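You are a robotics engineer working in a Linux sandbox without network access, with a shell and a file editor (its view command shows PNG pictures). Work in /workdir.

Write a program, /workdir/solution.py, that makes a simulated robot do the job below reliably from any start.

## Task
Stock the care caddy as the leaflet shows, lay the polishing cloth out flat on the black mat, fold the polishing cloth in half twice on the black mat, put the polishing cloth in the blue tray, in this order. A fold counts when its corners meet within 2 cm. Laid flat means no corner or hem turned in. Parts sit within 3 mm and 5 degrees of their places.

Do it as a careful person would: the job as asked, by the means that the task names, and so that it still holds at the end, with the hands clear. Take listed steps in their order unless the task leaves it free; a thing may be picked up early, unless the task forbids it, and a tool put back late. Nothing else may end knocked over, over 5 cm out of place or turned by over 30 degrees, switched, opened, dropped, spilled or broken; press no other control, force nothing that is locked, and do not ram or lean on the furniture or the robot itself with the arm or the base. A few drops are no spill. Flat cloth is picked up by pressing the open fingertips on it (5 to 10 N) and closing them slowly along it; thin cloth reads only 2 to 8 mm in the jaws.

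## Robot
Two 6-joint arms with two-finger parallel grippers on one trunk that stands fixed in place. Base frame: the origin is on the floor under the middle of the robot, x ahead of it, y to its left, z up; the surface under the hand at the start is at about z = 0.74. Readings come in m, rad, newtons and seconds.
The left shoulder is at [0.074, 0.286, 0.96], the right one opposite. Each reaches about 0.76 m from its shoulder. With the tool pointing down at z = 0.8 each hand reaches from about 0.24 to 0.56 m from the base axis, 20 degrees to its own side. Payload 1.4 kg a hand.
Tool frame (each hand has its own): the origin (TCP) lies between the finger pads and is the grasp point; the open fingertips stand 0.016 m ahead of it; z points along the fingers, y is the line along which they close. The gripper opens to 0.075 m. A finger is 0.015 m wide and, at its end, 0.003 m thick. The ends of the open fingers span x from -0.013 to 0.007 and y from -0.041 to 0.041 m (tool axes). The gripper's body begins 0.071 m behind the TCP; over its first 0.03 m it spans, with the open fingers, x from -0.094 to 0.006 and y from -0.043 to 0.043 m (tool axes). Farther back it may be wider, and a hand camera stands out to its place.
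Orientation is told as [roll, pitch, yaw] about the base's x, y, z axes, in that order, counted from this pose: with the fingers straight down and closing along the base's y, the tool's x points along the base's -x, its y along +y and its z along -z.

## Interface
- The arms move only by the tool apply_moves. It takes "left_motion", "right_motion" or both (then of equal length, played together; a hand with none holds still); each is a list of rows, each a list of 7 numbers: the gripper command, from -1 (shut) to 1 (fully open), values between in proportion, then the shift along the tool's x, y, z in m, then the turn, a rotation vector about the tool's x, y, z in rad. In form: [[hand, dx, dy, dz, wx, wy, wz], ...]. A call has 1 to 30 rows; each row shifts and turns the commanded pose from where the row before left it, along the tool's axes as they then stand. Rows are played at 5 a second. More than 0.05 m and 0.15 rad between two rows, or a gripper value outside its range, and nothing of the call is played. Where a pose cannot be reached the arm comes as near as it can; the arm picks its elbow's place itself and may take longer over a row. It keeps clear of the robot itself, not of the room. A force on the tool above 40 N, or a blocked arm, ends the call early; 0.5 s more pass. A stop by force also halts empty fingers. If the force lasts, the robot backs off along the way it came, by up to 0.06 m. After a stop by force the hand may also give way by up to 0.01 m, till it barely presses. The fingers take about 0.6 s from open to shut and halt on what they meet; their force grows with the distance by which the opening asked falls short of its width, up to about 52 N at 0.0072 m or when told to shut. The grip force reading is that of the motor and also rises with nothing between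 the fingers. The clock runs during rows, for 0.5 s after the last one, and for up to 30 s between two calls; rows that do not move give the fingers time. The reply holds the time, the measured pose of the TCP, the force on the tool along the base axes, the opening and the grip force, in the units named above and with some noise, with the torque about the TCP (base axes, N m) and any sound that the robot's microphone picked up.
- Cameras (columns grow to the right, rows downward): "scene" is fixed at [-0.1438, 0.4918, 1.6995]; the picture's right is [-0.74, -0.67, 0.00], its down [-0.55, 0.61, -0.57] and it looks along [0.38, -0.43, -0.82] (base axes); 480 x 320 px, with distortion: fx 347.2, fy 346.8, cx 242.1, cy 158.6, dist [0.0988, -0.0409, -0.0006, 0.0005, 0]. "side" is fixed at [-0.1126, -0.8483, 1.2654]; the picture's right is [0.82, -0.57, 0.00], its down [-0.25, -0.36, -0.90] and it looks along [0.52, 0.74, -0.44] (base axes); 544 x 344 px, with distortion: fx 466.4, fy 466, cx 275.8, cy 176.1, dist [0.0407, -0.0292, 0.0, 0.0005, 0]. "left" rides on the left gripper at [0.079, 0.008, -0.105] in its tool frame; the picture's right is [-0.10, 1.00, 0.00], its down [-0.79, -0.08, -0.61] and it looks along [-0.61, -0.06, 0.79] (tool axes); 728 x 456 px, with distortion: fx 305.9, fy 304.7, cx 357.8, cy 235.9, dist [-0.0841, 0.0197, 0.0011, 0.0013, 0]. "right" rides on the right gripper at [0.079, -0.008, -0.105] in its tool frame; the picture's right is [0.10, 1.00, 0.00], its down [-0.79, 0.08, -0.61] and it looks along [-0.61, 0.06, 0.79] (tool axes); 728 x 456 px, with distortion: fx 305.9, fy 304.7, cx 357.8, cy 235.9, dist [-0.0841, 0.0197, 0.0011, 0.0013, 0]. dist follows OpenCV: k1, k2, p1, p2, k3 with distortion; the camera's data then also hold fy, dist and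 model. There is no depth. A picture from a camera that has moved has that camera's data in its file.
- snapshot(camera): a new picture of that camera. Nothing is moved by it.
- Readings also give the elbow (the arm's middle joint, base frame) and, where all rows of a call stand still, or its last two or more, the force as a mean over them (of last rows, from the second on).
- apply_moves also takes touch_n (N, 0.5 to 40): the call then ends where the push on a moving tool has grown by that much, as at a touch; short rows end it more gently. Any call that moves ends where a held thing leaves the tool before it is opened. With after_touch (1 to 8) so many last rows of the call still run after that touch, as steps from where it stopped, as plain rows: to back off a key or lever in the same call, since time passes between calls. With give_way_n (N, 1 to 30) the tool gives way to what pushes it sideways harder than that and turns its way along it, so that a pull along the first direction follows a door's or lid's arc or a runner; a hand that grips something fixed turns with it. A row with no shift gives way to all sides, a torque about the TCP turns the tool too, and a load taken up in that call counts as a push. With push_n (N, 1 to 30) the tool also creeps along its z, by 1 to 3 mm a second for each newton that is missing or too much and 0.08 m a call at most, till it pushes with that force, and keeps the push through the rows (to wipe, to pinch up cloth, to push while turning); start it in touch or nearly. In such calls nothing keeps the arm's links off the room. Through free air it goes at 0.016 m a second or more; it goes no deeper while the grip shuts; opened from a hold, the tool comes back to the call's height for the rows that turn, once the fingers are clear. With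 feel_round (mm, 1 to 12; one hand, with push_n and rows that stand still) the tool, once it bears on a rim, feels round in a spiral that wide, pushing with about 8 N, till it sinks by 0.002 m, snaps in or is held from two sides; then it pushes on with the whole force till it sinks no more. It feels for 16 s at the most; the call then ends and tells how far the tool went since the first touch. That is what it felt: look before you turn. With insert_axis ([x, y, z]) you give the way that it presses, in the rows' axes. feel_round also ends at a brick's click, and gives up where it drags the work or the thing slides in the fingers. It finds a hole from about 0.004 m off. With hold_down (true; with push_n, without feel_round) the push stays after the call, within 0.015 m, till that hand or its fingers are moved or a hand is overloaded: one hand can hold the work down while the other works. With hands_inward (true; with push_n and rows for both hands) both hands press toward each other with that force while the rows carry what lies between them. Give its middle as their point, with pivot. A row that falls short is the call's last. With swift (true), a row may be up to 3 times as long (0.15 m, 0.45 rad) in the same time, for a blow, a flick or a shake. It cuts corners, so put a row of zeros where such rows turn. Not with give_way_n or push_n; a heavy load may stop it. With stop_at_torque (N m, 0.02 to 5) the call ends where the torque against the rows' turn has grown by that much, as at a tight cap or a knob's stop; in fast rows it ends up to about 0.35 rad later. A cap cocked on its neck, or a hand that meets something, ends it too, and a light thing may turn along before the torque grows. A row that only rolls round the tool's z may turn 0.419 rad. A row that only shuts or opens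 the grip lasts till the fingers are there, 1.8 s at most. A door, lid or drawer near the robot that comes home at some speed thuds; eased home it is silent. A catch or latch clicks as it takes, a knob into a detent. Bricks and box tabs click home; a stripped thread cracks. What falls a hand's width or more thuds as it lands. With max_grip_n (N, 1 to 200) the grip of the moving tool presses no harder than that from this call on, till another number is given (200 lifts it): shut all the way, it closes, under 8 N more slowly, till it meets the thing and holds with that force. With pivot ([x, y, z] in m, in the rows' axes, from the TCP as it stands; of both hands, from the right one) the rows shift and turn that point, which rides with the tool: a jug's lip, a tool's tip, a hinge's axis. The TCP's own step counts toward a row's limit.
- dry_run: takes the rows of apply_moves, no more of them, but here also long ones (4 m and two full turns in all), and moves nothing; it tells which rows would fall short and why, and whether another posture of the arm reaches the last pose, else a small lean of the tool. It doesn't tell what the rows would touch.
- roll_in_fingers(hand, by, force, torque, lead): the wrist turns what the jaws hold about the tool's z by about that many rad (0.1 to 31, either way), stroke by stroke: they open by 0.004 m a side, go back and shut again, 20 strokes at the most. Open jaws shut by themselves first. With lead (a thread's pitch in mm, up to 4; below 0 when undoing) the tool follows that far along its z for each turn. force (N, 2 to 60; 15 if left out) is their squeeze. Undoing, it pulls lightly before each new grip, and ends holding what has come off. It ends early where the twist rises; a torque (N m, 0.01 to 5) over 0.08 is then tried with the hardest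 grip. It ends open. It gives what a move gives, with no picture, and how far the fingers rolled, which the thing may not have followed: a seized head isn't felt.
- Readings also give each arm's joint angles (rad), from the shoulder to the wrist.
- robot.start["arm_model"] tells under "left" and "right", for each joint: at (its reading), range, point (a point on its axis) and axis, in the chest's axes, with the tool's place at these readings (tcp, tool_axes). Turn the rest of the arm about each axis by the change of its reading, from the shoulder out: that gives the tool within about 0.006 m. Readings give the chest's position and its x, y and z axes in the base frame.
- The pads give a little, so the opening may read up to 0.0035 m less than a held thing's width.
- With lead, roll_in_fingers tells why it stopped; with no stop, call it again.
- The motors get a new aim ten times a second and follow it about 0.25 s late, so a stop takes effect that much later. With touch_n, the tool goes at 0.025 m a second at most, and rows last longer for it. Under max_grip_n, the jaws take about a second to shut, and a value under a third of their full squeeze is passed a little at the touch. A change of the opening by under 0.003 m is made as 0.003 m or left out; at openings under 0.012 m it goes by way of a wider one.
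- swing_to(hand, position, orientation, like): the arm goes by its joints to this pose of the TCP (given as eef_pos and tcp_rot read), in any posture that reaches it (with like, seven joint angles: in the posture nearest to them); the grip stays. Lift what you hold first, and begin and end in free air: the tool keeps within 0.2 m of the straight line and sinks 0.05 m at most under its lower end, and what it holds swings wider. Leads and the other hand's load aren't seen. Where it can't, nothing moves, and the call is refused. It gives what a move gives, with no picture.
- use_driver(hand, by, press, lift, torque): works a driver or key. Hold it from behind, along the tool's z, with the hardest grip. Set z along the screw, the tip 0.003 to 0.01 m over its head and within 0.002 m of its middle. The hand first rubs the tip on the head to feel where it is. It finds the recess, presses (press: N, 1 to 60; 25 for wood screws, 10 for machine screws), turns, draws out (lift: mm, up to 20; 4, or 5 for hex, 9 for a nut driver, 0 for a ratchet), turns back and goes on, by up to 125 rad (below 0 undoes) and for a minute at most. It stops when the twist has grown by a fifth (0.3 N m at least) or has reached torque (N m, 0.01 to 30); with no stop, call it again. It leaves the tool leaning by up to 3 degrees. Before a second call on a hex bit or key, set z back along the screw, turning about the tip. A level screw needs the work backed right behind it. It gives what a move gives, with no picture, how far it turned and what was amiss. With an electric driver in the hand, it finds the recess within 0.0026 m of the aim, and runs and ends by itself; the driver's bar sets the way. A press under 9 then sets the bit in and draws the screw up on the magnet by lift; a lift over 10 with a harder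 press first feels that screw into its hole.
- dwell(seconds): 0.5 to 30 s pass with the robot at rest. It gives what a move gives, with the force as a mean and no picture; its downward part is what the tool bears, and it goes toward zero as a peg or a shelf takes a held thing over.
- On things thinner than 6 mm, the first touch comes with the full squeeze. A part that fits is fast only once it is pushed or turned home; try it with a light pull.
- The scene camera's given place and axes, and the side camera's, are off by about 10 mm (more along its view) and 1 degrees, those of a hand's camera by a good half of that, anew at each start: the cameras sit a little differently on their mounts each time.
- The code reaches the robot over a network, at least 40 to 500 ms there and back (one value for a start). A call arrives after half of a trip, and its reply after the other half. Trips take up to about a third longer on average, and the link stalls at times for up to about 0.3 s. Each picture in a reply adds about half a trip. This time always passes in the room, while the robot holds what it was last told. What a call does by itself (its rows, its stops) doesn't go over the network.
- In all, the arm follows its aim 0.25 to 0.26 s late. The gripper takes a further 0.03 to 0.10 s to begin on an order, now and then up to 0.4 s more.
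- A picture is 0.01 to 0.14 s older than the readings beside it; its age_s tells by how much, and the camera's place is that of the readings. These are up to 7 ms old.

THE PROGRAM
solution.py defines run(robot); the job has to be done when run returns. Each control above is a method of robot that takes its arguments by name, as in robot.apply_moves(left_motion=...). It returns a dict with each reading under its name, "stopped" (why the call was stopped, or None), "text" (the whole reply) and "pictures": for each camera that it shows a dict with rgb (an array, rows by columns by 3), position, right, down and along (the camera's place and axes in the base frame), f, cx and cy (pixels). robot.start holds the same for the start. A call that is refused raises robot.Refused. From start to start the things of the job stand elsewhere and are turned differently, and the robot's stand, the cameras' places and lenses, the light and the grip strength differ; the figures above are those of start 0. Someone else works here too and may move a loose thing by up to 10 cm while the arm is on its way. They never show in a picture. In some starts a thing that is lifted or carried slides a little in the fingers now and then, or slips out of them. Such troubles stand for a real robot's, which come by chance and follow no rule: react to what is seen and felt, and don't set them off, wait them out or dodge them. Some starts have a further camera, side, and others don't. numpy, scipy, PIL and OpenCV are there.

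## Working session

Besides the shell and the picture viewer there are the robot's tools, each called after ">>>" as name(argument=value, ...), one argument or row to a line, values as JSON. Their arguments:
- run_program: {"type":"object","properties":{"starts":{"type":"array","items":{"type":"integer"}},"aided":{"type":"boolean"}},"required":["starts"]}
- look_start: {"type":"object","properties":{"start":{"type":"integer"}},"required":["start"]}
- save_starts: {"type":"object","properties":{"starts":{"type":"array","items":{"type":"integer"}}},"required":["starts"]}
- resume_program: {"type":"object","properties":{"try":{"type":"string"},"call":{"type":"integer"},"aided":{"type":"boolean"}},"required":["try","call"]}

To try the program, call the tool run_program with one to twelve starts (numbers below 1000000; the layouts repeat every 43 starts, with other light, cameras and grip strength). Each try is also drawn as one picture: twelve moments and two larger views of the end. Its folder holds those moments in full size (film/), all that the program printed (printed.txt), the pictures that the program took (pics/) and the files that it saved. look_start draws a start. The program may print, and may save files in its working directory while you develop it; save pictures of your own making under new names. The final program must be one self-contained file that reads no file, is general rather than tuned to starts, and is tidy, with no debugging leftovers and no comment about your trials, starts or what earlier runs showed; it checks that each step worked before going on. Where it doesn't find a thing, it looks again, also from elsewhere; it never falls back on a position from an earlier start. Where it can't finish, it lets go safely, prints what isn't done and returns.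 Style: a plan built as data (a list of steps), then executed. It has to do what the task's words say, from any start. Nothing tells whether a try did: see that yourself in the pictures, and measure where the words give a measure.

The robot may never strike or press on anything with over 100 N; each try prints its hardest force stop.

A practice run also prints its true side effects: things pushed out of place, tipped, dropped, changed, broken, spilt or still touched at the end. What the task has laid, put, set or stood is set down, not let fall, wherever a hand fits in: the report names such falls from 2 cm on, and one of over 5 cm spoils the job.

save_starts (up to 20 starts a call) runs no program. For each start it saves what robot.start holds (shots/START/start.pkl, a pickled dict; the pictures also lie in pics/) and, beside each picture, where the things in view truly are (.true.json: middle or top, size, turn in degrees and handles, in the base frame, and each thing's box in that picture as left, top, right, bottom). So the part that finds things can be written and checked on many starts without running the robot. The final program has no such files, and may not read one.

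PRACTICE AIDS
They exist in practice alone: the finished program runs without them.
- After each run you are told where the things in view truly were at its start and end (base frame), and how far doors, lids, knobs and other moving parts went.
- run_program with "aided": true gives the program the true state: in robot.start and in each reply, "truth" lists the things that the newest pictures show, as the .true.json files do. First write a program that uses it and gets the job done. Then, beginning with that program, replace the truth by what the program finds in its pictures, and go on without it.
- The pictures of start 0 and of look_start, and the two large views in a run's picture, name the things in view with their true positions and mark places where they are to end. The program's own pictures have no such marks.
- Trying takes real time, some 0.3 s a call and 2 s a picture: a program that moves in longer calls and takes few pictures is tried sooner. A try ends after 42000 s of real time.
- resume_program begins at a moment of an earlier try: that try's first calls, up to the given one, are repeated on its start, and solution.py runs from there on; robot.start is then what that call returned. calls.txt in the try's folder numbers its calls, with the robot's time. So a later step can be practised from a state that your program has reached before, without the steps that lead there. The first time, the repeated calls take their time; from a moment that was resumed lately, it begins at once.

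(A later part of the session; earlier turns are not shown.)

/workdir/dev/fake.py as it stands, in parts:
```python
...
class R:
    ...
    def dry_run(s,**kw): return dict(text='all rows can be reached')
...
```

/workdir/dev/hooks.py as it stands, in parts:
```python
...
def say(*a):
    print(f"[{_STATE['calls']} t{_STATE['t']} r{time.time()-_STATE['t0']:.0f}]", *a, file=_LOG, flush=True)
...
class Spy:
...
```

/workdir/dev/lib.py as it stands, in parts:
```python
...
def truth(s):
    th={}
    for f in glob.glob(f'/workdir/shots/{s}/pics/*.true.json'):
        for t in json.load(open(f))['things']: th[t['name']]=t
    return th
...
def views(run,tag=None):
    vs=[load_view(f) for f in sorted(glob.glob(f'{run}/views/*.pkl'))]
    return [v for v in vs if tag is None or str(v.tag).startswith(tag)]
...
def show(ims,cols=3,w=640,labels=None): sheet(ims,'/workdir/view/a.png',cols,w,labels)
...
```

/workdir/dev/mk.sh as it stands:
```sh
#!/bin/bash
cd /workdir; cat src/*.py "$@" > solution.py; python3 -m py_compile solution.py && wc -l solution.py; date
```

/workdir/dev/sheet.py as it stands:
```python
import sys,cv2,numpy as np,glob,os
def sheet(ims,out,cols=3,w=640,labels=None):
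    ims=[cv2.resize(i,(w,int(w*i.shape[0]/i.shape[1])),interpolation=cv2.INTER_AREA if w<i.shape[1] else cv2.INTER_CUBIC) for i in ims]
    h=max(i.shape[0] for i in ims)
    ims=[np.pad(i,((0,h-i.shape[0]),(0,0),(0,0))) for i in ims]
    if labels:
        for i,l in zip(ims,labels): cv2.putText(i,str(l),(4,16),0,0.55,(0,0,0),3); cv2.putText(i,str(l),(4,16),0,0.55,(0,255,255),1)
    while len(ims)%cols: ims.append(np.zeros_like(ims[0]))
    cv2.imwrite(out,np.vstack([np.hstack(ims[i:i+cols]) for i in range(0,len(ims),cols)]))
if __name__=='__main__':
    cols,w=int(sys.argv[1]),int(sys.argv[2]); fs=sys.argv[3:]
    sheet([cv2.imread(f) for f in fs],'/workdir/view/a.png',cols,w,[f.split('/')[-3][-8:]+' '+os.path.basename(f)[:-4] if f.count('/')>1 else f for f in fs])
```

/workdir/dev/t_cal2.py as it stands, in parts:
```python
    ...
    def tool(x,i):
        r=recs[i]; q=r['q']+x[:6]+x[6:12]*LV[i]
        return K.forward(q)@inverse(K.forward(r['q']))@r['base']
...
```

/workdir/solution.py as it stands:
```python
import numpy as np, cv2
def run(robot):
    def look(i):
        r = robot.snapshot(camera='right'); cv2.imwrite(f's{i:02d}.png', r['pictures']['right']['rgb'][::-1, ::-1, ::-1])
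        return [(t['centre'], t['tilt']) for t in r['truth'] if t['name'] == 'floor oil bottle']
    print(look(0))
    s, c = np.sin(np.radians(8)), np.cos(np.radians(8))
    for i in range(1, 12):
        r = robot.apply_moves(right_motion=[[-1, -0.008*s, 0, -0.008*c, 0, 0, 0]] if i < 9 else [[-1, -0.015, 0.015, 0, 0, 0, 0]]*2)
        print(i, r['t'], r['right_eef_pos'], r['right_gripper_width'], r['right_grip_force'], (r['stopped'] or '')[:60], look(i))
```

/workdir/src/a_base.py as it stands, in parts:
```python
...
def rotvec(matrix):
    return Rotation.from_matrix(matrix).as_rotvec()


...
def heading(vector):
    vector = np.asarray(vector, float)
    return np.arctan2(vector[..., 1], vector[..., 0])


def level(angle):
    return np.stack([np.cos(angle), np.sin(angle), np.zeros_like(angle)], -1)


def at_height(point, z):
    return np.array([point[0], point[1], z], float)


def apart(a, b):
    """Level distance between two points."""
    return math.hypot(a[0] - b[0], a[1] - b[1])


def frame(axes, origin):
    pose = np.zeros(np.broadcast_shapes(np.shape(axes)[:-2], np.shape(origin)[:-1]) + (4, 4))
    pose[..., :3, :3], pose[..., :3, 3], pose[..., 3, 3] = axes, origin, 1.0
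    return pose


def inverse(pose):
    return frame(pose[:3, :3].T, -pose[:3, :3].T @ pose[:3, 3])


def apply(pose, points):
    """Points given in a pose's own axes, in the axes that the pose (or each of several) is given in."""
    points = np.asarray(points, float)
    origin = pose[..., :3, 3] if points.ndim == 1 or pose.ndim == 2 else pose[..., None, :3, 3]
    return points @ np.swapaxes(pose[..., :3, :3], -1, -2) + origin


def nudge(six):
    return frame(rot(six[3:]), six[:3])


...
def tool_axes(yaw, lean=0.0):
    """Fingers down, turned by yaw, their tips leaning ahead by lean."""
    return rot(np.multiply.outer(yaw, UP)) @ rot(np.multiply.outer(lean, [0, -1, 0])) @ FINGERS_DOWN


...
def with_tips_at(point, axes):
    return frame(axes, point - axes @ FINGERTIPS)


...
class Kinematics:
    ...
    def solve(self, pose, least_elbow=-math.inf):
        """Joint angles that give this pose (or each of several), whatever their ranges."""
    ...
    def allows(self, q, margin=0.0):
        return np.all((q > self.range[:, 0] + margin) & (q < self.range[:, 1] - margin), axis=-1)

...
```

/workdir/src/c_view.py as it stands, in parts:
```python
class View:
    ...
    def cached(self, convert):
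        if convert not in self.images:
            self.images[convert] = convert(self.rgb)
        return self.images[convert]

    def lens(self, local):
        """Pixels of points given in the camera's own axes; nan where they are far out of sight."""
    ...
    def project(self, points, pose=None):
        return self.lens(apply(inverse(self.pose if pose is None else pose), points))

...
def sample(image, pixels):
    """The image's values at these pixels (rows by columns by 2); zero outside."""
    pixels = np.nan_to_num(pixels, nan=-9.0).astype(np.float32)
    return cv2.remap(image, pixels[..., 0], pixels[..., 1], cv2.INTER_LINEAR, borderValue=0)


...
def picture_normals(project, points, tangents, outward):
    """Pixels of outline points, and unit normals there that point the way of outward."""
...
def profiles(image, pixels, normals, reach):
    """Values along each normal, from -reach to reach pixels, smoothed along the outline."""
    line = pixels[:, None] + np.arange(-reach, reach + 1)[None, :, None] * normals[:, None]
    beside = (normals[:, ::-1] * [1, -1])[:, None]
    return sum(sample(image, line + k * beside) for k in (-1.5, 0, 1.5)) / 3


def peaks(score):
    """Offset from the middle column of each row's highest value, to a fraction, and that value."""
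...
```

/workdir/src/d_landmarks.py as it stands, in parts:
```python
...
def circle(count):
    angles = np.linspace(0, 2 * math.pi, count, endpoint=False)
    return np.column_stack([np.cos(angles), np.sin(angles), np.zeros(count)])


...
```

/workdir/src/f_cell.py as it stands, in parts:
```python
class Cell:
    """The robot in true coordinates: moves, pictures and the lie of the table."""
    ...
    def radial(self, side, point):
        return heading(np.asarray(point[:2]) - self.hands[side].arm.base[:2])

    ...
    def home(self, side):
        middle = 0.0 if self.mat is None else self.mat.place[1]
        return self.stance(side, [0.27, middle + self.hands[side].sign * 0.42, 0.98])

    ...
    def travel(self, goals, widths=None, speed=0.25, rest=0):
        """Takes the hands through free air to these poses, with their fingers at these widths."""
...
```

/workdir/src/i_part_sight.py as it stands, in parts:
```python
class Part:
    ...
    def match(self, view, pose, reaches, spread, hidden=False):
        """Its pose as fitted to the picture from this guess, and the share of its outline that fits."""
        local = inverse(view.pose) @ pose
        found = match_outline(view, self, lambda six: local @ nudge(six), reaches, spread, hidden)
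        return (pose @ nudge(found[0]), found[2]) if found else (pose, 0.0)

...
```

```bash
cd /workdir; ls runs/049_start2/views | head -80 | tr '\n' ' '; echo; cut -c1-200 runs/049_start2/log.txt | head -60; ./py - <<'E'
from lib import *
t=truth(2)
for k,v in t.items(): print(k,v)
E
```

```text
002_left.pkl 003_right.pkl 005_left.pkl 006_right.pkl 008_left.pkl 009_right.pkl 011_left.pkl 012_right.pkl 015_right.pkl 017_right.pkl 023_right.pkl 027_right.pkl 033_right.pkl 041_right.pkl 044_right.pkl 047_right.pkl 049_right.pkl 057_right.pkl 061_right.pkl 067_right.pkl 072_right.pkl 075_right.pkl 078_right.pkl 080_right.pkl 085_right.pkl 089_right.pkl 095_right.pkl 099_right.pkl 102_right.pkl 105_right.pkl 107_right.pkl 113_right.pkl 118_right.pkl 124_right.pkl 131_right.pkl 134_right.pkl 140_right.pkl 148_right.pkl 151_right.pkl 154_right.pkl 156_right.pkl 160_right.pkl 164_right.pkl 170_right.pkl 178_right.pkl 181_right.pkl 183_right.pkl 185_right.pkl 
[12 t16.5 r29] mat [0.348 0.132 0.016] [0.353, 0.13, 0.744] [ 0.425 -0.196  0.017] [ 0.268  0.486 -0.129]
[15 t27.5 r40] floor oil bottle {'light': [4.0, -1.0], 'floor': [2.0, -1.0], 'beesw': [2.0, -2.0], 'felt ': [4.0, -3.0], 'dark ': [0.0, -3.0]}
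[25 t42.8 r60]   fetch [array([ 0.289, -0.133,  0.828, 35.589,  8.   ]), array([ 0.45 , -0.149,  0.828, 21.135,  8.   ])] 0.035 [-0.53 -0.48 -0.19]
[32 t52.4 r79]   hover [ 0.121 -0.055  5.731] six [ 2.955 -1.466 -0.072] [-0.226  0.106 -0.128] stood [11.099  0.817 64.901] [0.599 0.442] [ 2.1  0.6 -0.7]
[38 t58.6 r91]   hover [-0.815  0.139  4.38 ] six [-1.821 -3.013  0.84 ] [-0.199  0.101  0.038] stood [11.195  1.089 64.702] [0.33  0.299] [ 0.4  1.  -0.8]
[39 t60.5 r94]   down [  0.815   1.367 -10.805] [-0.6 -0.1 -0.5]
[40 t62.0 r97]   floor [  1.201   1.558 -16.871] [1.2 0.4 0.7]
[44 t65.6 r105]   seated? [3.615 1.141 1.852] [-3.385 -1.13 ] 0.62 0.7522935779816514
[44 t65.6 r105]   RESULT True True [-1.  0.] [0.752, 0.852] 0 [0.423, -0.195, 0.753] -90.0
[47 t70.0 r110] beeswax jar {'light': [4.0, 1.0], 'beesw': [2.0, -1.0], 'felt ': [4.0, -2.0], 'dark ': [-1.0, -2.0]}
[59 t87.4 r131]   fetch [array([  0.271,  -0.222,   0.804, -54.165,   8.   ]), array([  0.456,  -0.224,   0.804, -49.056,   8.   ])] 0.0524 [-0.43  0.    0.1 ]
[66 t97.0 r149]   hover [2.192 0.294 9.668] six [-0.876  1.546 -0.171] [-0.426  0.492 -0.081] stood [ 4.615  0.373 39.816] [0.454 0.016] [-1.   0.3 -0.7]
[69 t99.9 r154]   hover [-0.868 -0.068  4.871] six [-0.938  1.718 -0.162] [-0.43   0.512 -0.109] stood [ 4.394  0.108 40.237] [0.591 0.201] [ 1.5  0.5 -1.5]
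[70 t101.6 r157]   down [ 0.996  0.505 -4.676] [0.2 0.7 1.8]
[71 t103.3 r161]   floor [ 1.189  1.087 -5.58 ] [-1.7 -1.5  7.4]
[75 t107.1 r168]   seated? [-0.162 -0.082  2.652] [-2.07  -0.982] 0.4 0.9811320754716981
[75 t107.1 r168]   RESULT True True [-1.  0.] [0.749, 0.809] 18 [0.423, -0.195, 0.753] -90.0
[78 t111.5 r174] felt buffer {'light': [4.0, 1.0], 'felt ': [4.0, -2.0], 'dark ': [-1.0, -2.0]}
[87 t125.8 r191]   fetch [array([ 0.226, -0.306,  0.812, 57.836,  0.   ]), array([  0.392,  -0.14 ,   0.812, 131.024,   0.   ])] 0.0287 [ 1.03 -0.06  0.2 ]
[94 t136.3 r211]   hover [-0.127 -0.913  4.971] six [ 2.311 -1.356  0.81 ] [0.261 0.051 0.266] stood [-1.271  0.16  42.63 ] [0.635 0.295] [-1.2  0.6 -0.1]
[96 t138.2 r215]   hover [-0.591 -0.299  5.386] six [ 0.567 -1.048  1.081] [ 0.263  0.152 -0.044] stood [-1.201  0.056 42.186] [0.509 0.142] [-0.6  0.  -0.7]
[97 t139.9 r218]   down [-0.194 -0.342 -9.293] [ 0.5 -0.3  0.1]
[98 t141.4 r221]   floor [ -0.508  -0.17  -12.573] [-2.5 -0.1  4.5]
[102 t145.3 r228]   seated? [-1.19   0.743  2.066] [ 4.294 -3.875] 0.82 0.9019607843137255
[102 t145.3 r228]   RESULT True True [ 0. -1.] [0.752, 0.8] 0 [0.423, -0.195, 0.753] -90.0
[105 t152.4 r236] light stain pot {'light': [4.0, -1.0], 'dark ': [1.0, -2.0]}
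[116 t168.0 r254]   fetch [array([ 0.354, -0.33 ,  0.81 , -6.16 ,  8.   ]), array([  0.388,  -0.201,   0.81 , -43.157,   8.   ])] 0.029 [-0.5   0.01  0.12]
[123 t177.0 r270]   hover [-2.196 -0.256  5.373] six [-2.649  0.269  0.313] [-0.335  0.331  0.152] stood [ 9.154 -0.121 44.208] [0.678 0.025] [ 1.2 -0.5 -0.2]
[129 t183.4 r282]   hover [-2.051 -0.798  3.268] six [-1.893  0.345  0.285] [-0.275  0.416 -0.017] stood [ 8.869 -0.012 44.202] [ 0.465 -0.046] [0.5 0.7 0.4]
[130 t185.1 r285]   down [-2.127 -0.578 -2.49 ] [0.4 0.5 7.7]
[132 t202.7 r322]    note apply_moves {'push_n': 8, 'feel_round': 4, 'insert_axis': [0.11921397238946682, -0.009036375408865484, 0.9928274637149151]} {'the right tool went since the first touch': [0.0
[132 t202.7 r322]   felt [ 0.999  0.546 -2.963] [ 0.16 -0.88  8.32]
[139 t210.6 r338]   hover [0.548 0.905 6.944] six [-1.57   0.626  0.412] [-0.287  0.289  0.008] stood [ 9.618 -0.284 43.9  ] [0.403 0.163] [-0.4 -0.3 -1.1]
[145 t216.9 r351]   hover [-1.995 -0.238  3.529] six [-2.693 -0.102  0.273] [-0.292  0.435  0.097] stood [ 9.638 -0.229 43.82 ] [0.421 0.295] [ 1.2 -0.8 -0.7]
[146 t218.6 r354]   down [-0.156 -0.868 -9.706] [ 0.7 -0.1 -0.5]
[147 t220.2 r357]   floor [ -0.312  -0.044 -15.461] [0.3 0.4 3.9]
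[151 t223.8 r365]   seated? [ 0.121  0.079 -3.591] [-0.782  1.16 ] 0.76 0.9732142857142857
[151 t223.8 r365]   RESULT True True [-2.  2.] [0.752, 0.799] 0 [0.423, -0.195, 0.753] -90.0
[154 t228.2 r370] dark stain pot {'dark ': [-1.0, -2.0]}
[162 t240.3 r386]   fetch [array([ 0.208, -0.111,  0.81 , 36.716,  0.   ]), array([  0.387,  -0.252,   0.81 , -36.834,   0.   ])] 0.0287 [-0.34  0.59  1.25]
[169 t250.8 r409]   hover [-0.078  0.67   5.53 ] six [-1.949  1.606 -0.346] [-0.524  0.077 -0.165] stood [-7.374  0.684 44.095] [ 0.274 -0.073] [-0.1  0.2  0.2]
[175 t257.0 r423]   hover [-0.453  0.677  4.475] six [-2.61   1.038 -0.613] [-0.245 -0.01   0.024] stood [-7.246  1.141 44.056] [0.163 0.144] [ 1.3 -0.8 -0.9]
[176 t258.6 r426]   down [-1.789  0.771 -5.886] [-0.4 -0.3  2.4]
[177 t260.3 r430]   floor [-1.463  0.862 -6.173] [ 0.5 -1.3 11. ]
[181 t264.1 r439]   seated? [ 2.7   -1.868  4.403] [-0.545  2.966] 0.42 0.8837209302325582
[181 t264.1 r439]   RESULT True True [ 5. -1.] [0.749, 0.803] 58 [0.423, -0.195, 0.753] -90.0
floor oil bottle {'name': 'floor oil bottle', 'centre': [0.287, -0.136, 0.79], 'size': [0.038, 0.038, 0.1], 'yaw': -171.0, 'tilt': 0, 'foot_top_z': [0.74, 0.84], 'box': [-25, 75, 44, 132]}
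beeswax jar {'name': 'beeswax jar', 'centre': [0.266, -0.22, 0.76], 'size': [0.054, 0.054, 0.04], 'yaw': -117.0, 'tilt': 0, 'foot_top_z': [0.74, 0.78]}
felt buffer {'name': 'felt buffer', 'centre': [0.222, -0.304, 0.764], 'size': [0.044, 0.044, 0.048], 'yaw': -170.0, 'tilt': 0, 'foot_top_z': [0.74, 0.788]}
light stain pot {'name': 'light stain pot', 'centre': [0.348, -0.331, 0.763], 'size': [0.03, 0.03, 0.047], 'yaw': 10.0, 'tilt': 0, 'foot_top_z': [0.74, 0.787]}
dark stain pot {'name': 'dark stain pot', 'centre': [0.208, -0.112, 0.763], 'size': [0.03, 0.03, 0.047], 'yaw': 158.0, 'tilt': 0, 'foot_top_z': [0.74, 0.787], 'box': [-26, -2, 0, 17]}
polishing cloth {'name': 'polishing cloth', 'centre': [0.549, 0.512, 0.766], 'corners': [[0.568, 0.4, 0.741], [0.601, 0.571, 0.741], [0.525, 0.591, 0.759], [0.52, 0.426, 0.746]], 'top_z': 0.823, 'own_corners': [[0.507, 0.484, 0.741], [0.568, 0.4, 0.741], [0.494, 0.47, 0.759], [0.601, 0.571, 0.741]], 'lies_open': 0.2, 'box': [502, 226, 659, 308]}
black mat {'name': 'black mat', 'top': [0.353, 0.13, 0.744], 'size': [0.38, 0.37], 'yaw': -90.0}
tray {'name': 'tray', 'top': [0.284, 0.485, 0.744], 'size': [0.199, 0.199], 'yaw': -99.0}
care caddy {'name': 'care caddy', 'centre': [0.423, -0.195, 0.753], 'size': [0.176, 0.136, 0.026], 'yaw': -90.0, 'tilt': 0, 'foot_top_z': [0.74, 0.766], 'box': [-26, 151, 140, 263]}
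blue tray {'name': 'blue tray', 'centre': [0.284, 0.485, 0.75], 'size': [0.205, 0.205, 0.02], 'yaw': -99.0, 'tilt': 0, 'foot_top_z': [0.74, 0.76], 'box': [501, -9, 747, 152]}
leaflet {'name': 'leaflet', 'centre': [0.664, -0.119, 0.873], 'size': [0.42, 0.193, 0.265], 'yaw': -91.0, 'tilt': 0, 'foot_top_z': [0.74, 1.005], 'box': [-28, 276, 311, 485]}
```

```bash
cd /workdir; ./py - <<'E'
from lib import *
vs=views('runs/049_start2')
names=['023','057','085','113','160','033','067','095','124','170','041','072','099','148','178']
ims=[];labs=[]
for n in names:
    v=[v for v in vs if v.name.startswith(n)][0]
    p=v.project(v.tool[:3,3])
    x0=int(p[0]-130); y0=max(0,int(p[1]-130))
    ims.append(v.rgb[y0:y0+290,x0:x0+260,::-1][::-1,::-1].copy()); labs.append(n+' '+v.tag)
show(ims,5,380,labs)
E
```

```text
(no output)
```

View /workdir/view/a.png

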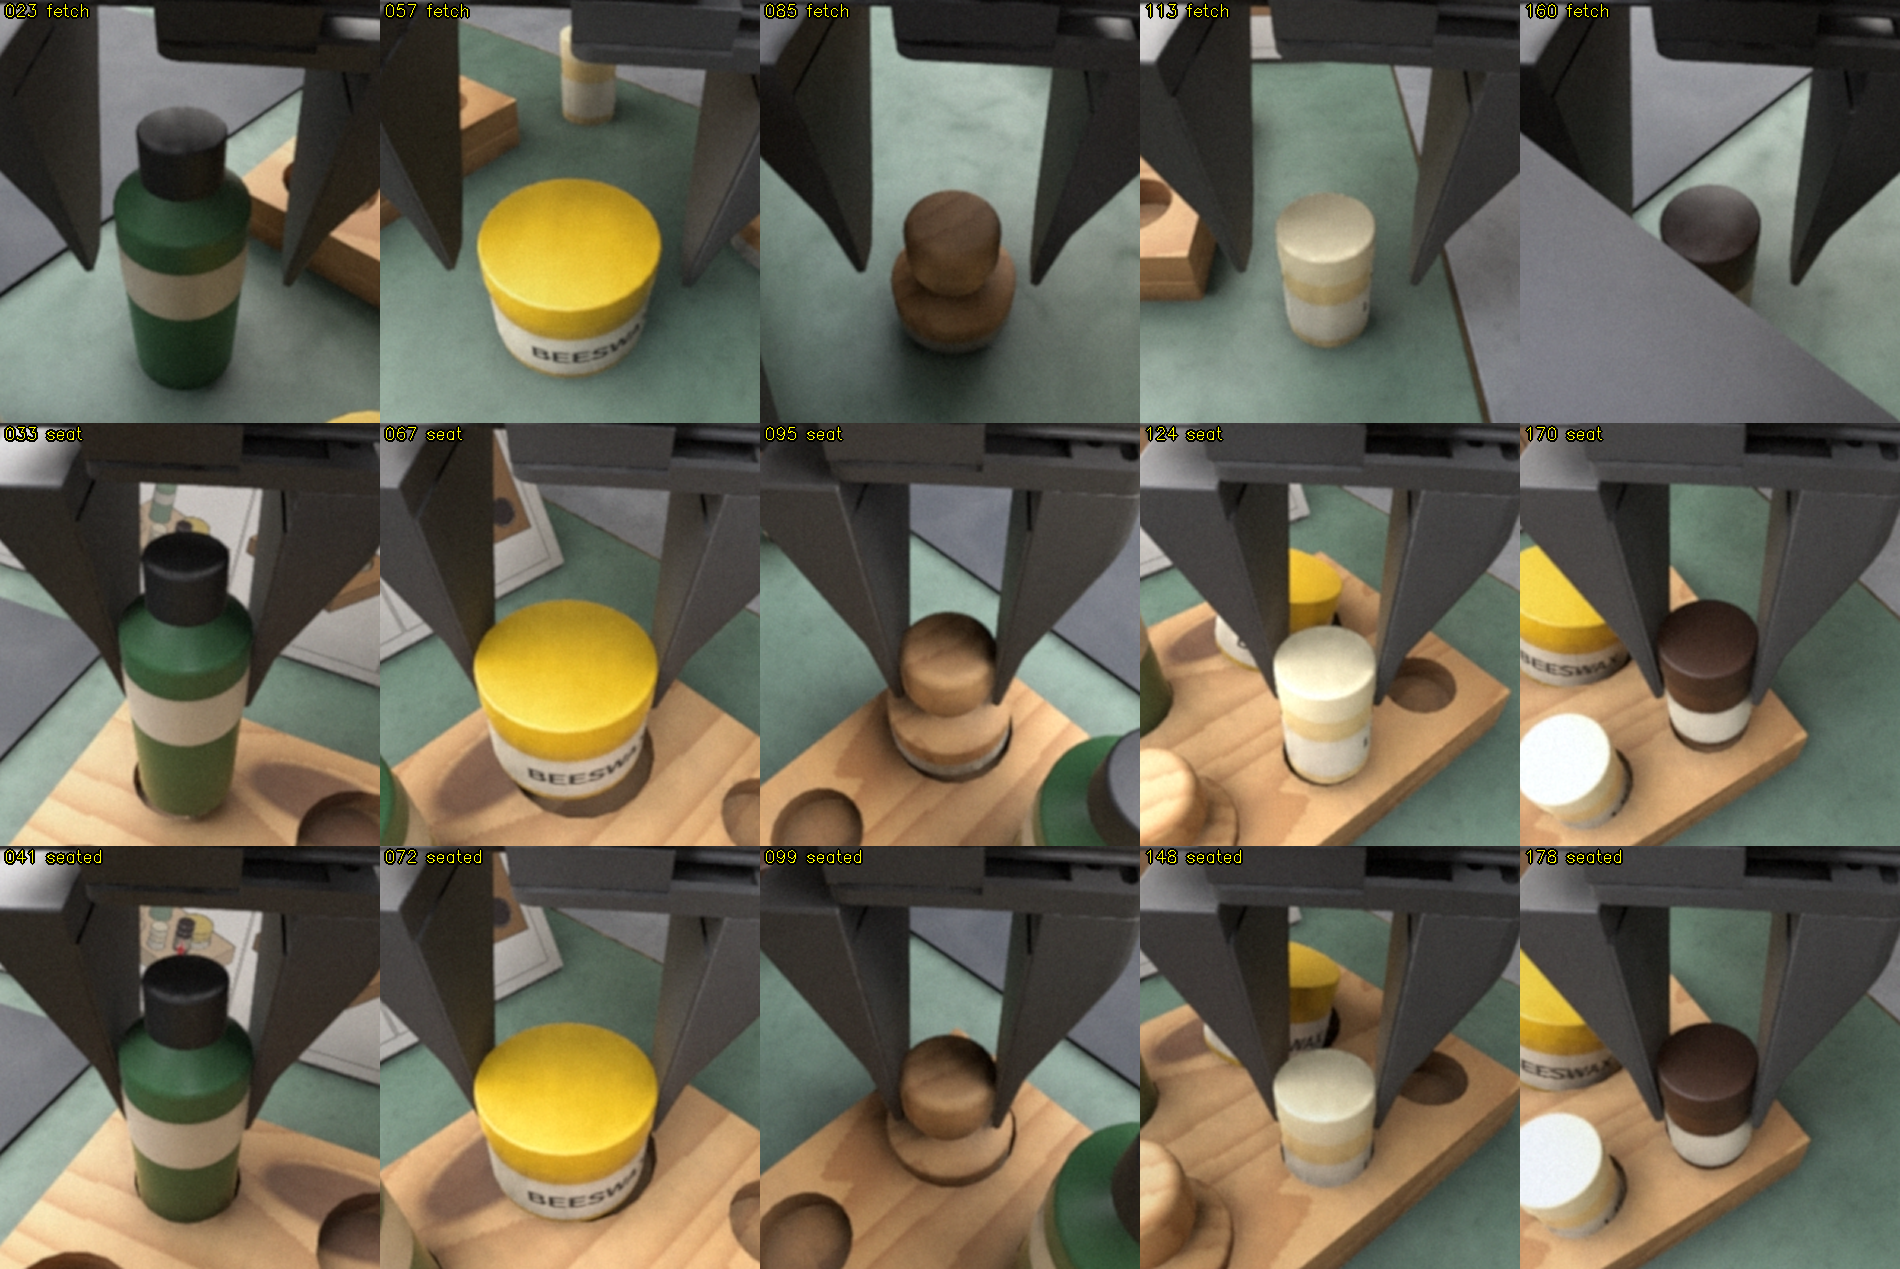

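```bash
cd /workdir; ./py - <<'E'
from lib import *
ims=[];labs=[]
for run in ('runs/049_start13','runs/049_start39'):
  vs=views(run)
  prev=None; seen=set()
  for a,b in zip(vs,vs[1:]):
    if a.tag=='fetch' and b.tag=='seat':
        v=a; t=min((v.truth[p.name] for p in PARTS), key=lambda t: apart(t['centre'],v.tool[:3,3]))
        if t['name'] in seen: continue
        seen.add(t['name'])
        p=v.project(np.array(t['centre'])); h=115 if 'bottle' in t['name'] else 85
        x0=int(p[0]-h*0.85); y0=max(0,int(p[1]-h+(20 if h>100 else 0)))
        ims.append(v.rgb[y0:y0+2*h,x0:x0+int(1.7*h),::-1][::-1,::-1].copy()); labs.append(v.name)
show(ims,5,390,labs)
E
```

```text
(no output)
```

View /workdir/view/a.png

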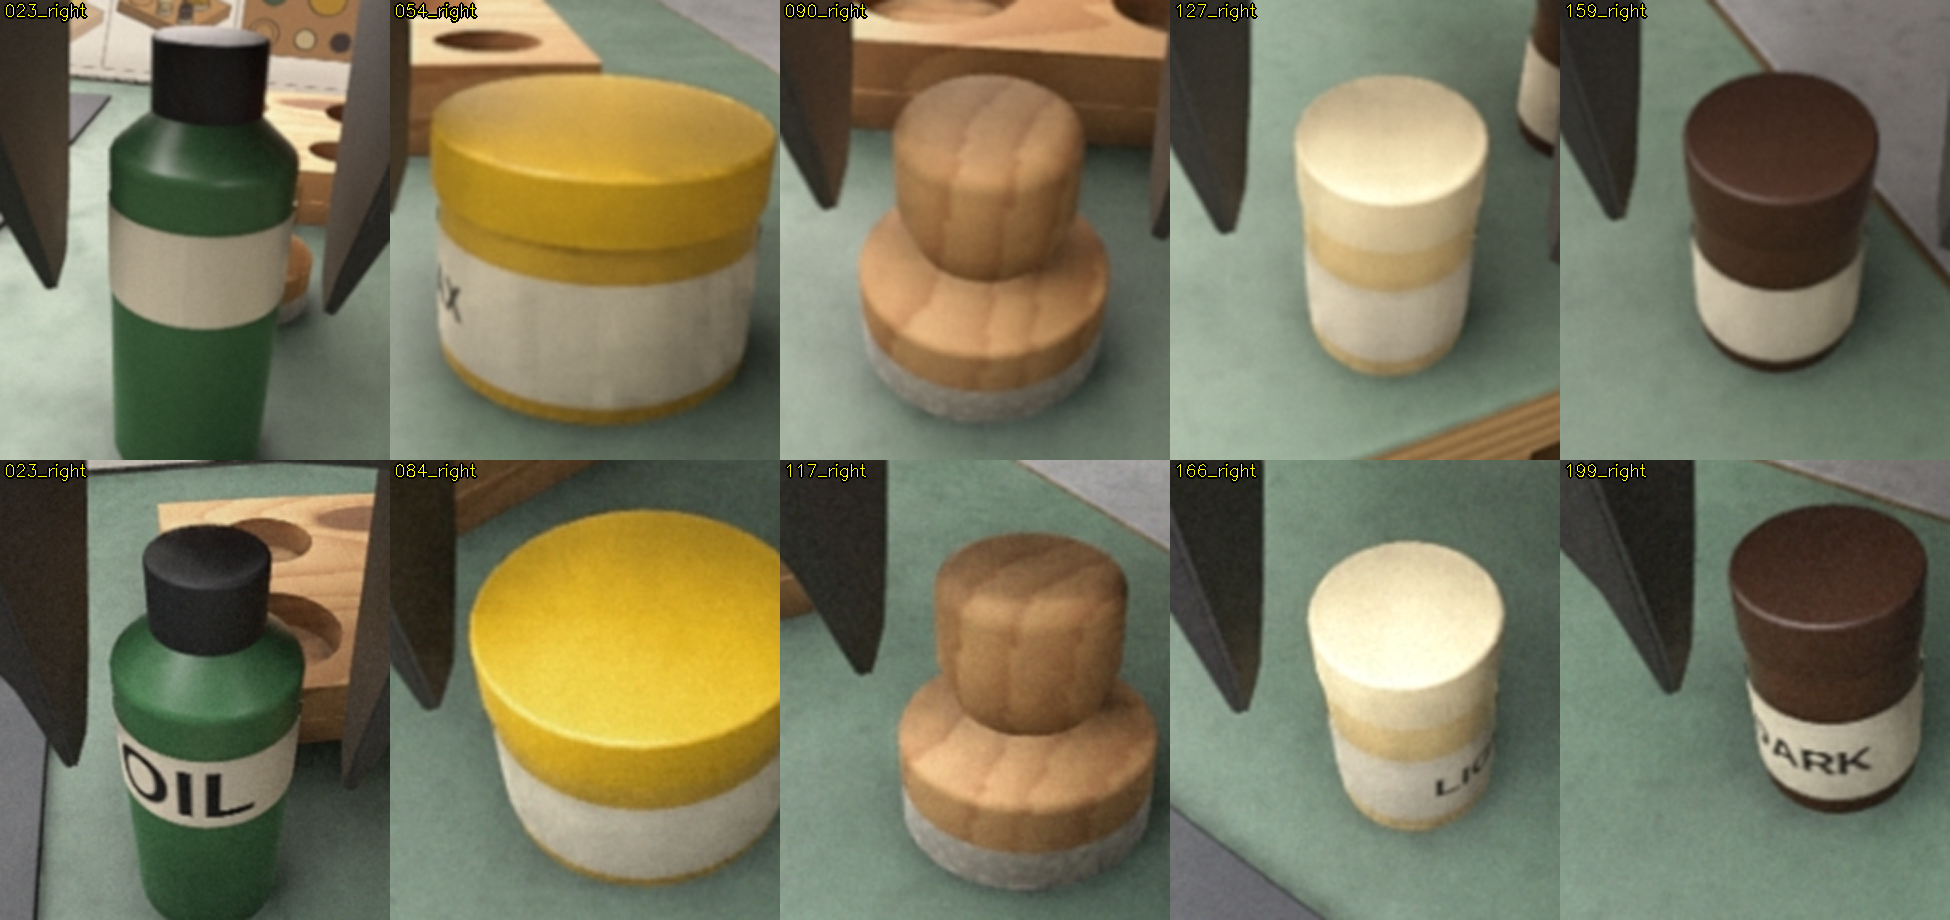

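```bash
cd /workdir; cat > dev/t_shape.py <<'E'
from lib import *
from scipy.optimize import least_squares
import scipy.sparse as sp
# elements: ('top',z,r) full ring; ('near',z,r,pol) near arc; ('flank',z0,r0,z1,r1)
def pot(H,R,zl,z1,z2,rl,rf):
    return dict(p=dict(rt=R-0.0003,z1=z1,z2=z2,rl=rl,rf=rf), f=lambda p:[('top',H-0.0002,p['rt']),('flank',zl+0.001,R,H-0.001,R),('flank',p['z1']+0.001,p['rl'],p['z2']-0.001,p['rl']),('near',p['z1'],p['rl'],1),('near',p['z2'],p['rl'],-1),('near',0.0002,p['rf'],0)])
SH={'light stain pot':pot(.047,.015,.035,.004,.024,.0145,.0138),'dark stain pot':pot(.047,.015,.035,.004,.024,.0145,.0138),'beeswax jar':pot(.040,.027,.029,.003,.023,.0265,.0258),
 'floor oil bottle':dict(p=dict(rt=.0105,rc=.0107,zc=.083,rb=.018,z1=.044,z2=.064,rl=.0186,rf=.0175),f=lambda p:[('top',.0998,p['rt']),('flank',.085,p['rc'],.098,p['rc']),('near',p['zc'],p['rc'],0),('flank',.004,p['rb'],.042,p['rb']),('flank',p['z1']+.001,p['rl'],p['z2']-.001,p['rl']),('near',p['z1'],p['rl'],1),('near',p['z2'],p['rl'],-1),('near',.0003,p['rf'],0)]),
 'felt buffer':dict(p=dict(rt=.0135,rk=.015,rk0=.0125,zk=.022,rk1=.0115,zb=.017,zf=.008,rf=.021),f=lambda p:[('far',.0475,p['rt']),('flank',.027,p['rk0'],.043,p['rk']),('near',p['zk'],p['rk1'],0),('flank',.009,.022,.016,.022),('near',p['zb'],.0217,0),('near',p['zf'],.0218,-1),('near',.0003,p['rf'],0)])}
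def outline(els,eye):
    facing,far=heading(eye),math.hypot(*eye[:2]); out=[]
    for i,e in enumerate(els):
        if e[0] in('top','far'):
            ring=circle(28) if e[0]=='top' else level(facing+math.pi+np.linspace(-1.2,1.2,14)); out.append((e[1]*UP+e[2]*ring,np.cross(ring,UP),ring,np.zeros(len(ring)),np.full(len(ring),i)))
        elif e[0]=='near':
            arc=level(facing+np.linspace(-1.05,1.05,15)); out.append((e[1]*UP+e[2]*arc,np.cross(arc,UP),np.tile(UP,(15,1)),np.full(15,e[3]),np.full(15,i)))
        else:
            _,z0,r0,z1,r1=e; slope=(r1-r0)/(z1-z0)
            for s in np.linspace(0,1,5):
                z,r=z0+s*(z1-z0),r0+s*(r1-r0); sh=np.clip((r+slope*(eye[2]-z))/far,-.9,.9); sd=level(facing+np.array([-1,1])*math.acos(sh))
                out.append((z*UP+r*sd,UP+slope*sd,sd,np.zeros(2),np.full(2,i)))
    return [np.concatenate(c) for c in zip(*out)]
def observe(v,els,pose,reach):
    local=inverse(v.pose)@pose; P,T,O,pol,idx=outline(els,inverse(local)[:3,3])
    px,n=picture_normals(lambda p:v.lens(apply(local,p)),P,T,O)
    rise=np.gradient(profiles(v.cached(root_colours),px,n,reach),axis=1)
    e=np.where(pol[:,None]!=0,pol[:,None]*rise[...,2]*1.5,np.linalg.norm(rise,axis=2))/0.22
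    off,st=peaks(e); ok=(st>1)&(sample((~v.hidden).astype(np.float32),px[None])[0]>.99)
    return px+off[:,None]*n,n,ok,idx
def res(v,els,pose,obs):
    local=inverse(v.pose)@pose; P=outline(els,inverse(local)[:3,3])[0]
    return np.sum((v.lens(apply(local,P))-obs[0])*obs[1],axis=1)[obs[2]]
data={p.name:[] for p in PARTS}
for run in sorted(glob.glob('runs/049_start*')):
    vs=views(run)
    for a,b in zip(vs,vs[1:]):
        if a.tag=='fetch' and b.tag in('seat','lost'):
            t=min((a.truth[p.name] for p in PARTS if p.name in a.truth), key=lambda t: apart(t['centre'],a.tool[:3,3]))
            part=[p for p in PARTS if p.name==t['name']][0]
            pose,share=part.match(a,frame(np.eye(3),at_height(a.tool[:3,3],TABLE_Z)),(12,6,3),[0.006]*3+[0.01]*3)
            if share>.45 and t['tilt']==0: data[t['name']].append([a,pose])
ims=[]
for name,S in SH.items():
    D=data[name]; keys=list(S['p']); x0=np.array([S['p'][k] for k in keys]); x=x0.copy()
    for reach in (5,4,3,3,2):
        els=S['f'](dict(zip(keys,x))); obs=[observe(v,els,pose,reach) for v,pose in D]
        def F(y):
            els=S['f'](dict(zip(keys,y[:len(x)]))); out=[]
            for j,((v,pose),o) in enumerate(zip(D,obs)):
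                s=np.r_[y[len(x)+5*j:][:5],0]; q=pose@nudge(s); out+=[res(v,els,q,o),[(q[2,3]-TABLE_Z)/0.004*.4],q[:2,2]/0.008*.4]
            return np.concatenate(out)
        r=least_squares(F,np.r_[x,np.zeros(5*len(D))],loss='cauchy',f_scale=.5,x_scale=np.r_[np.full(len(x),.001),np.tile([.001]*3+[.01]*2,len(D))],max_nfev=6)
        x=r.x[:len(x)]
        for j,d in enumerate(D): d[1]=d[1]@nudge(np.r_[r.x[len(x)+5*j:][:5],0])
    els=S['f'](dict(zip(keys,x)))
    print(name,len(D),{k:round(v*1000,2) for k,v in zip(keys,x)})
    print('  z',np.round([(d[1][2,3]-TABLE_Z)*1000 for d in D],1),'tilt',np.round([np.degrees(np.hypot(*d[1][:2,2])) for d in D],1))
    R=np.concatenate([res(v,els,p,o) for (v,p),o in zip(D,obs)]); I=np.concatenate([o[3][o[2]] for o in obs]); print('  per element',[(els[i][0],int((I==i).sum()),round(float(np.median(R[I==i])),2),round(float(np.median(abs(R[I==i]))),2)) for i in range(len(els))])
    for v,pose in D[:2]:
        local=inverse(v.pose)@pose; P=outline(els,inverse(local)[:3,3])[0]; px=v.lens(apply(local,P)); lo=(px.min(0)-12).astype(int); hi=(px.max(0)+12).astype(int); c=(lo+hi)//2; h=max(hi-lo)//2
        im=cv2.resize(v.rgb[max(0,c[1]-h):c[1]+h,c[0]-h:c[0]+h,::-1],None,fx=4,fy=4,interpolation=cv2.INTER_CUBIC)
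        for p in px: cv2.circle(im,tuple(((p-[c[0]-h,max(0,c[1]-h)]+.5)*4).astype(int)),2,(255,0,255),-1)
        ims.append(im[::-1,::-1].copy())
show(ims,5,380)
E
time ./py dev/t_shape.py
```

```text
light stain pot 12 {'rt': np.float64(14.93), 'z1': np.float64(5.35), 'z2': np.float64(26.09), 'rl': np.float64(14.99), 'rf': np.float64(12.42)}
  z [ 0.3  0.6 -0.7 -2.1 -2.   0.   0.3  0.5  0.4 -0.7  0.3 -0.6] tilt [1.5 1.3 1.5 0.9 0.4 1.4 0.2 1.3 1.2 1.1 1.5 1.7]
  per element [('top', 319, -0.01, 0.11), ('flank', 102, -0.04, 0.24), ('flank', 111, -0.05, 0.19), ('near', 145, -0.0, 0.17), ('near', 164, -0.01, 0.1), ('near', 128, -0.03, 0.39)]
dark stain pot 11 {'rt': np.float64(14.94), 'z1': np.float64(5.2), 'z2': np.float64(26.39), 'rl': np.float64(14.99), 'rf': np.float64(12.42)}
  z [-0.1 -2.7 -1.1 -2.5 -1.2  2.9  3.6  2.2  3.9 -0.9 -1.9] tilt [0.8 0.6 0.8 1.2 1.  1.7 3.8 2.1 3.4 0.5 0.6]
  per element [('top', 277, -0.0, 0.12), ('flank', 105, -0.0, 0.17), ('flank', 72, -0.15, 0.35), ('near', 105, -0.0, 0.12), ('near', 123, -0.02, 0.1), ('near', 78, 0.02, 0.5)]
beeswax jar 13 {'rt': np.float64(26.96), 'z1': np.float64(4.08), 'z2': np.float64(24.66), 'rl': np.float64(26.45), 'rf': np.float64(25.15)}
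  z [ 0.5  0.3 -2.3 -1.2 -2.  -0.6 -0.7 -1.1  0.1  0.8  0.4 -1.   0. ] tilt [0.7 0.9 0.6 0.9 1.  0.2 0.2 0.6 0.8 1.1 2.1 0.7 0.9]
  per element [('top', 346, -0.0, 0.11), ('flank', 114, -0.08, 0.18), ('flank', 119, -0.16, 0.24), ('near', 194, -0.03, 0.13), ('near', 186, -0.08, 0.17), ('near', 120, 0.0, 0.4)]
floor oil bottle 12 {'rt': np.float64(10.84), 'rc': np.float64(10.83), 'zc': np.float64(85.8), 'rb': np.float64(18.8), 'z1': np.float64(47.49), 'z2': np.float64(68.17), 'rl': np.float64(19.35), 'rf': np.float64(18.99)}
  z [ 0.9  1.  -0.1  0.9  0.3  0.9 -0.6 -0.7  0.4  0.1 -1.4 -0. ] tilt [1.3 0.6 0.1 0.3 0.2 0.3 0.  0.4 0.6 0.3 0.9 0.5]
  per element [('top', 269, -0.0, 0.18), ('flank', 118, 0.01, 0.19), ('near', 58, 0.04, 0.1), ('flank', 105, 0.03, 0.22), ('flank', 92, 0.02, 0.36), ('near', 175, 0.03, 0.11), ('near', 180, -0.02, 0.12), ('near', 178, -0.0, 0.09)]
felt buffer 12 {'rt': np.float64(13.22), 'rk': np.float64(15.23), 'rk0': np.float64(14.9), 'zk': np.float64(23.96), 'rk1': np.float64(12.15), 'zb': np.float64(16.92), 'zf': np.float64(8.5), 'rf': np.float64(21.71)}
  z [ 0.9  0.5 -0.5 -1.5 -1.9  0.2 -1.2  2.4 -0.8 -0.6 -0.8  0.6] tilt [0.3 0.3 0.6 1.3 0.5 0.6 0.7 0.5 0.2 6.6 0.8 0.8]
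  per element [('far', 167, 0.04, 0.14), ('flank', 88, -0.01, 0.23), ('near', 169, 0.0, 0.09), ('flank', 99, -0.02, 0.15), ('near', 164, 0.0, 0.13), ('near', 168, 0.0, 0.11), ('near', 161, -0.01, 0.16)]
real	0m43.783s
user	0m53.081s
sys	0m0.259s
```

View /workdir/view/a.png

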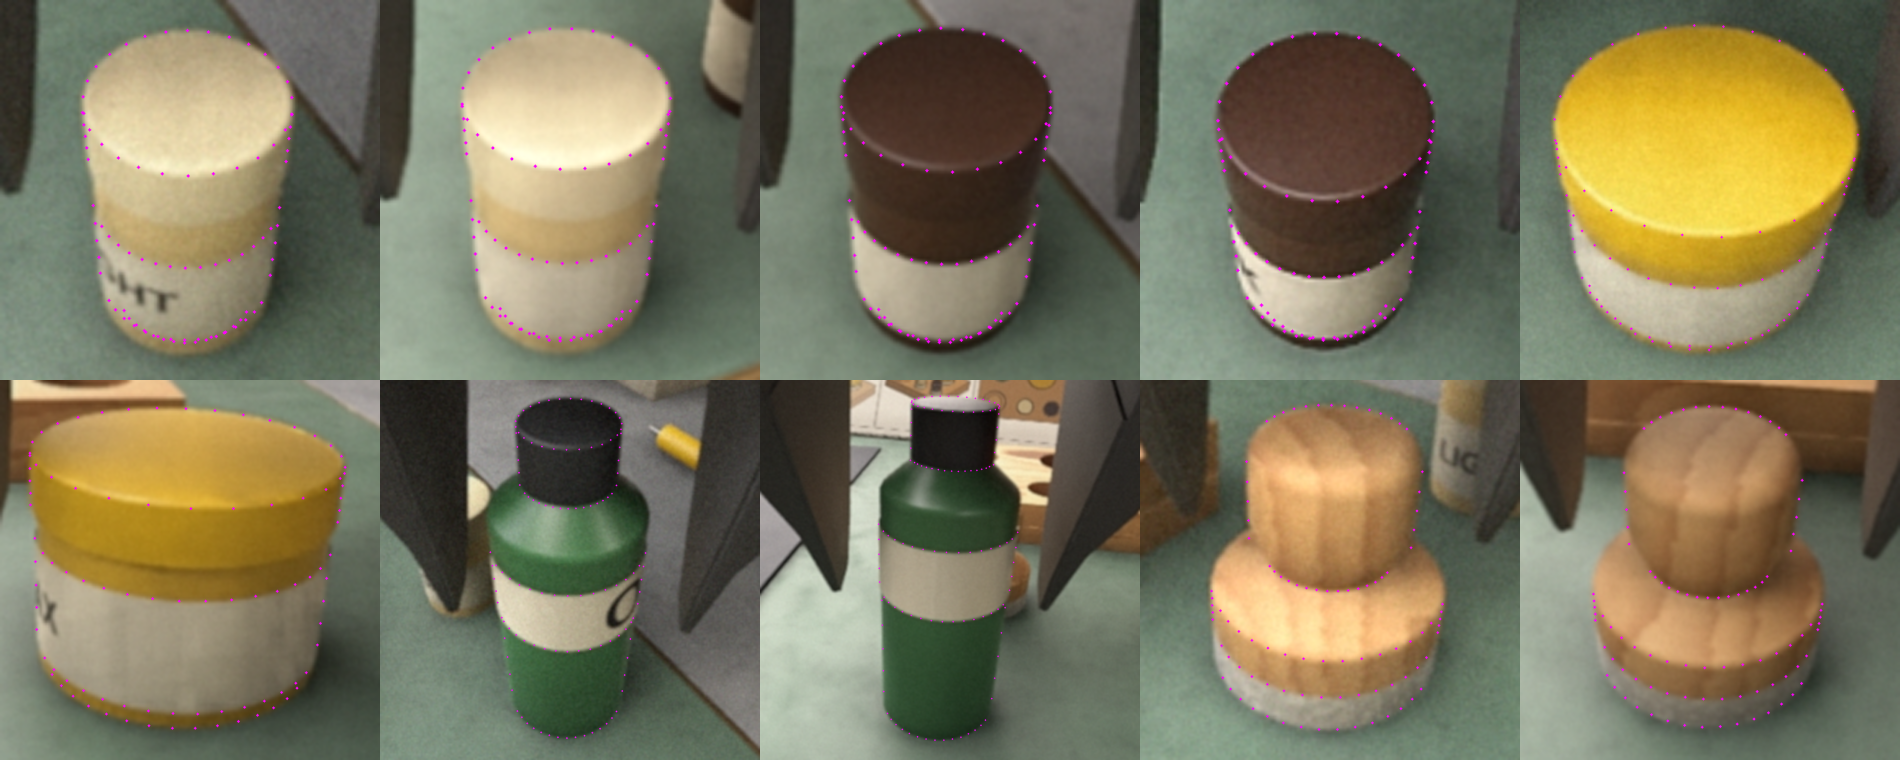

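```bash
cd /workdir; sed -i "s/,('near',0.0002,p\['rf'\],0)\])/])/; s/rl=rl,rf=rf)/rl=rl)/" dev/t_shape.py; ./py dev/t_shape.py | sed 's/np.float64//g' | head -9
```

```text
light stain pot 12 {'rt': (14.9), 'z1': (5.77), 'z2': (26.23), 'rl': (14.94)}
  z [ 0.6  1.  -0.4 -1.7 -1.7  0.2  0.6  0.8  0.7 -0.3  0.6 -0.3] tilt [1.2 1.  1.4 0.8 0.1 1.4 0.4 1.  1.1 0.8 1.2 1.4]
  per element [('top', 317, -0.02, 0.11), ('flank', 105, 0.02, 0.19), ('flank', 111, -0.06, 0.17), ('near', 146, 0.02, 0.14), ('near', 164, -0.02, 0.1)]
dark stain pot 11 {'rt': (14.99), 'z1': (5.57), 'z2': (26.48), 'rl': (14.95)}
  z [-0.  -2.8 -1.1 -2.4 -1.2  3.   3.   2.3  3.6 -0.8 -1.8] tilt [0.4 0.5 1.  0.7 0.8 1.4 3.5 1.7 3.2 0.2 0.2]
  per element [('top', 265, -0.01, 0.13), ('flank', 106, 0.03, 0.17), ('flank', 72, -0.14, 0.27), ('near', 105, -0.0, 0.1), ('near', 122, -0.01, 0.1)]
beeswax jar 13 {'rt': (26.95), 'z1': (4.19), 'z2': (24.76), 'rl': (26.45)}
  z [ 0.6  0.4 -2.2 -1.1 -2.  -0.6 -0.7 -1.1  0.2  0.9  0.4 -1.   0.1] tilt [0.6 0.9 0.6 0.8 1.  0.4 0.5 0.7 0.8 1.1 1.9 0.9 0.8]
  per element [('top', 344, -0.0, 0.11), ('flank', 115, -0.06, 0.16), ('flank', 120, -0.13, 0.19), ('near', 194, -0.01, 0.12), ('near', 186, -0.05, 0.16)]
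```

```bash
cd /workdir; grep -h "body" runs/049_start*/log.txt | cut -c1-420 | head -4; grep -h "other arm" runs/012_start*/log.txt | cut -c1-420 | head -3; grep -l dry_run dev/*.py; grep -h -A3 "dry" runs/00[1-4]*/log.txt runs/00[1-4]*/printed.txt 2>/dev/null | cut -c1-400 | head -20
```

```text
[138 t151.5 r250]    note apply_moves {} {'right hand out of reach, approached as far as the arm can': "row 5 (row 5: the arm would meet the robot's body; short by 0.016 m and 0.017 rad)"}
[140 t153.5 r253]    note apply_moves {} {'right hand out of reach, approached as far as the arm can': "row 2 (row 2: the arm would meet the robot's body; short by 0.024 m and 0.017 rad)"}
[142 t155.6 r255]    note apply_moves {} {'right hand out of reach, approached as far as the arm can': "row 2 (row 2: the arm would meet the robot's body; short by 0.024 m and 0.017 rad)"}
[18 t35.7 r50]    note apply_moves {} {'right hand out of reach, approached as far as the arm can': "row 1 (row 1: the arm would meet the robot's body; short by 0.014 m and 0.017 rad)"}
[124 t208.5 r1104]    note apply_moves {} {'left hand out of reach, approached as far as the arm can': 'row 3 (row 3: the arm would meet the other arm; short by 0.01 m and 0.0 rad)'}
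[125 t209.3 r1107]    note apply_moves {} {'left hand out of reach, approached as far as the arm can': 'row 1 (row 1: the arm would meet the other arm; short by 0.015 m and 0.017 rad)'}
[126 t210.6 r1116]    note apply_moves {} {'right hand out of reach, approached as far as the arm can': 'row 1 (row 1: the arm would meet the other arm; short by 0.023 m and 0.017 rad)'}
dev/fake.py
dev/x_cloth3.py
dev/x_probe.py
```

```bash
cd /workdir; cat > dev/x_dry.py <<'E'
def rows_to(hand, poses, grip):
    out, last = [], hand.aim
    for p in poses:
        s = inverse(last) @ p; out.append([grip, *map(float, s[:3, 3]), *map(float, rotvec(s[:3, :3]))]); last = p
    return out
def run(robot):
    robot = Spy(robot); c = Cell(robot); rng = np.random.default_rng(int(os.getcwd().split('start')[-1])); data = []
    c.travel({s: c.home(s) for s in SIDES})
    for i in range(150):
        s = SIDES[i % 2]; h = c.hands[s]; y = h.sign*rng.uniform(-0.08, 0.52); z = rng.choice([0.745, 0.77, 0.80, 0.83, 0.9]); yaw = c.radial(s, [0.25, y]) + rng.uniform(-1.9, 1.9); lean = rng.choice([-16, -8, 0, 0, 8, 16, 24]); g = float(rng.choice([-0.2, 0.5, 1.0]))
        A = tool_axes(yaw, math.radians(lean)); poses = [with_tips_at([0.34, y, z], tool_axes(c.radial(s, [0.34, y]))), with_tips_at([0.32, y, z], A)] + [with_tips_at([x, y, z], A) for x in np.arange(0.30, 0.139, -0.006)]
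        if not h.arm.allows(h.arm.solve(np.array(poses[:3]))).all(): continue
        r = robot._r.dry_run(**{s + '_motion': rows_to(h, poses, g)}); data.append(('body', s, poses, g, r['text']))
        if i < 4: say(r)
    for i in range(170):
        x = rng.uniform(0.25, 0.55); y = rng.uniform(-0.1, 0.1); z = rng.choice([0.745, 0.745, 0.9, 1.05]); dx = rng.uniform(-0.08, 0.08); P = {}
        for s in SIDES:
            h = c.hands[s]; p = np.array([x + h.sign*dx, y + h.sign*0.12, z]); rad = c.radial(s, p); A = tool_axes(rad + rng.uniform(-1.9, 1.9), math.radians(rng.choice([0, 0, 8, 16, 24])))
            P[s] = [with_tips_at(p + [0, h.sign*0.15, 0], tool_axes(rad, 0.3))] + [with_tips_at(p + [0, h.sign*d, 0], A) for d in [0.13] + list(np.arange(0.08, -0.1, -0.0065))]
        if not all(c.hands[s].arm.allows(c.hands[s].arm.solve(np.array(P[s][:18]))).all() for s in SIDES): continue
        r = robot._r.dry_run(**{s + '_motion': rows_to(c.hands[s], P[s], 0.2) for s in SIDES}); data.append(('arms', P, r['text']))
        if len([d for d in data if d[0] == 'arms']) < 3: say(r)
    pickle.dump(data, open('dry.pkl', 'wb'))
E
dev/mk.sh dev/hooks.py dev/x_dry.py
```

```text
1851 solution.py
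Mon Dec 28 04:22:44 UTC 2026
```

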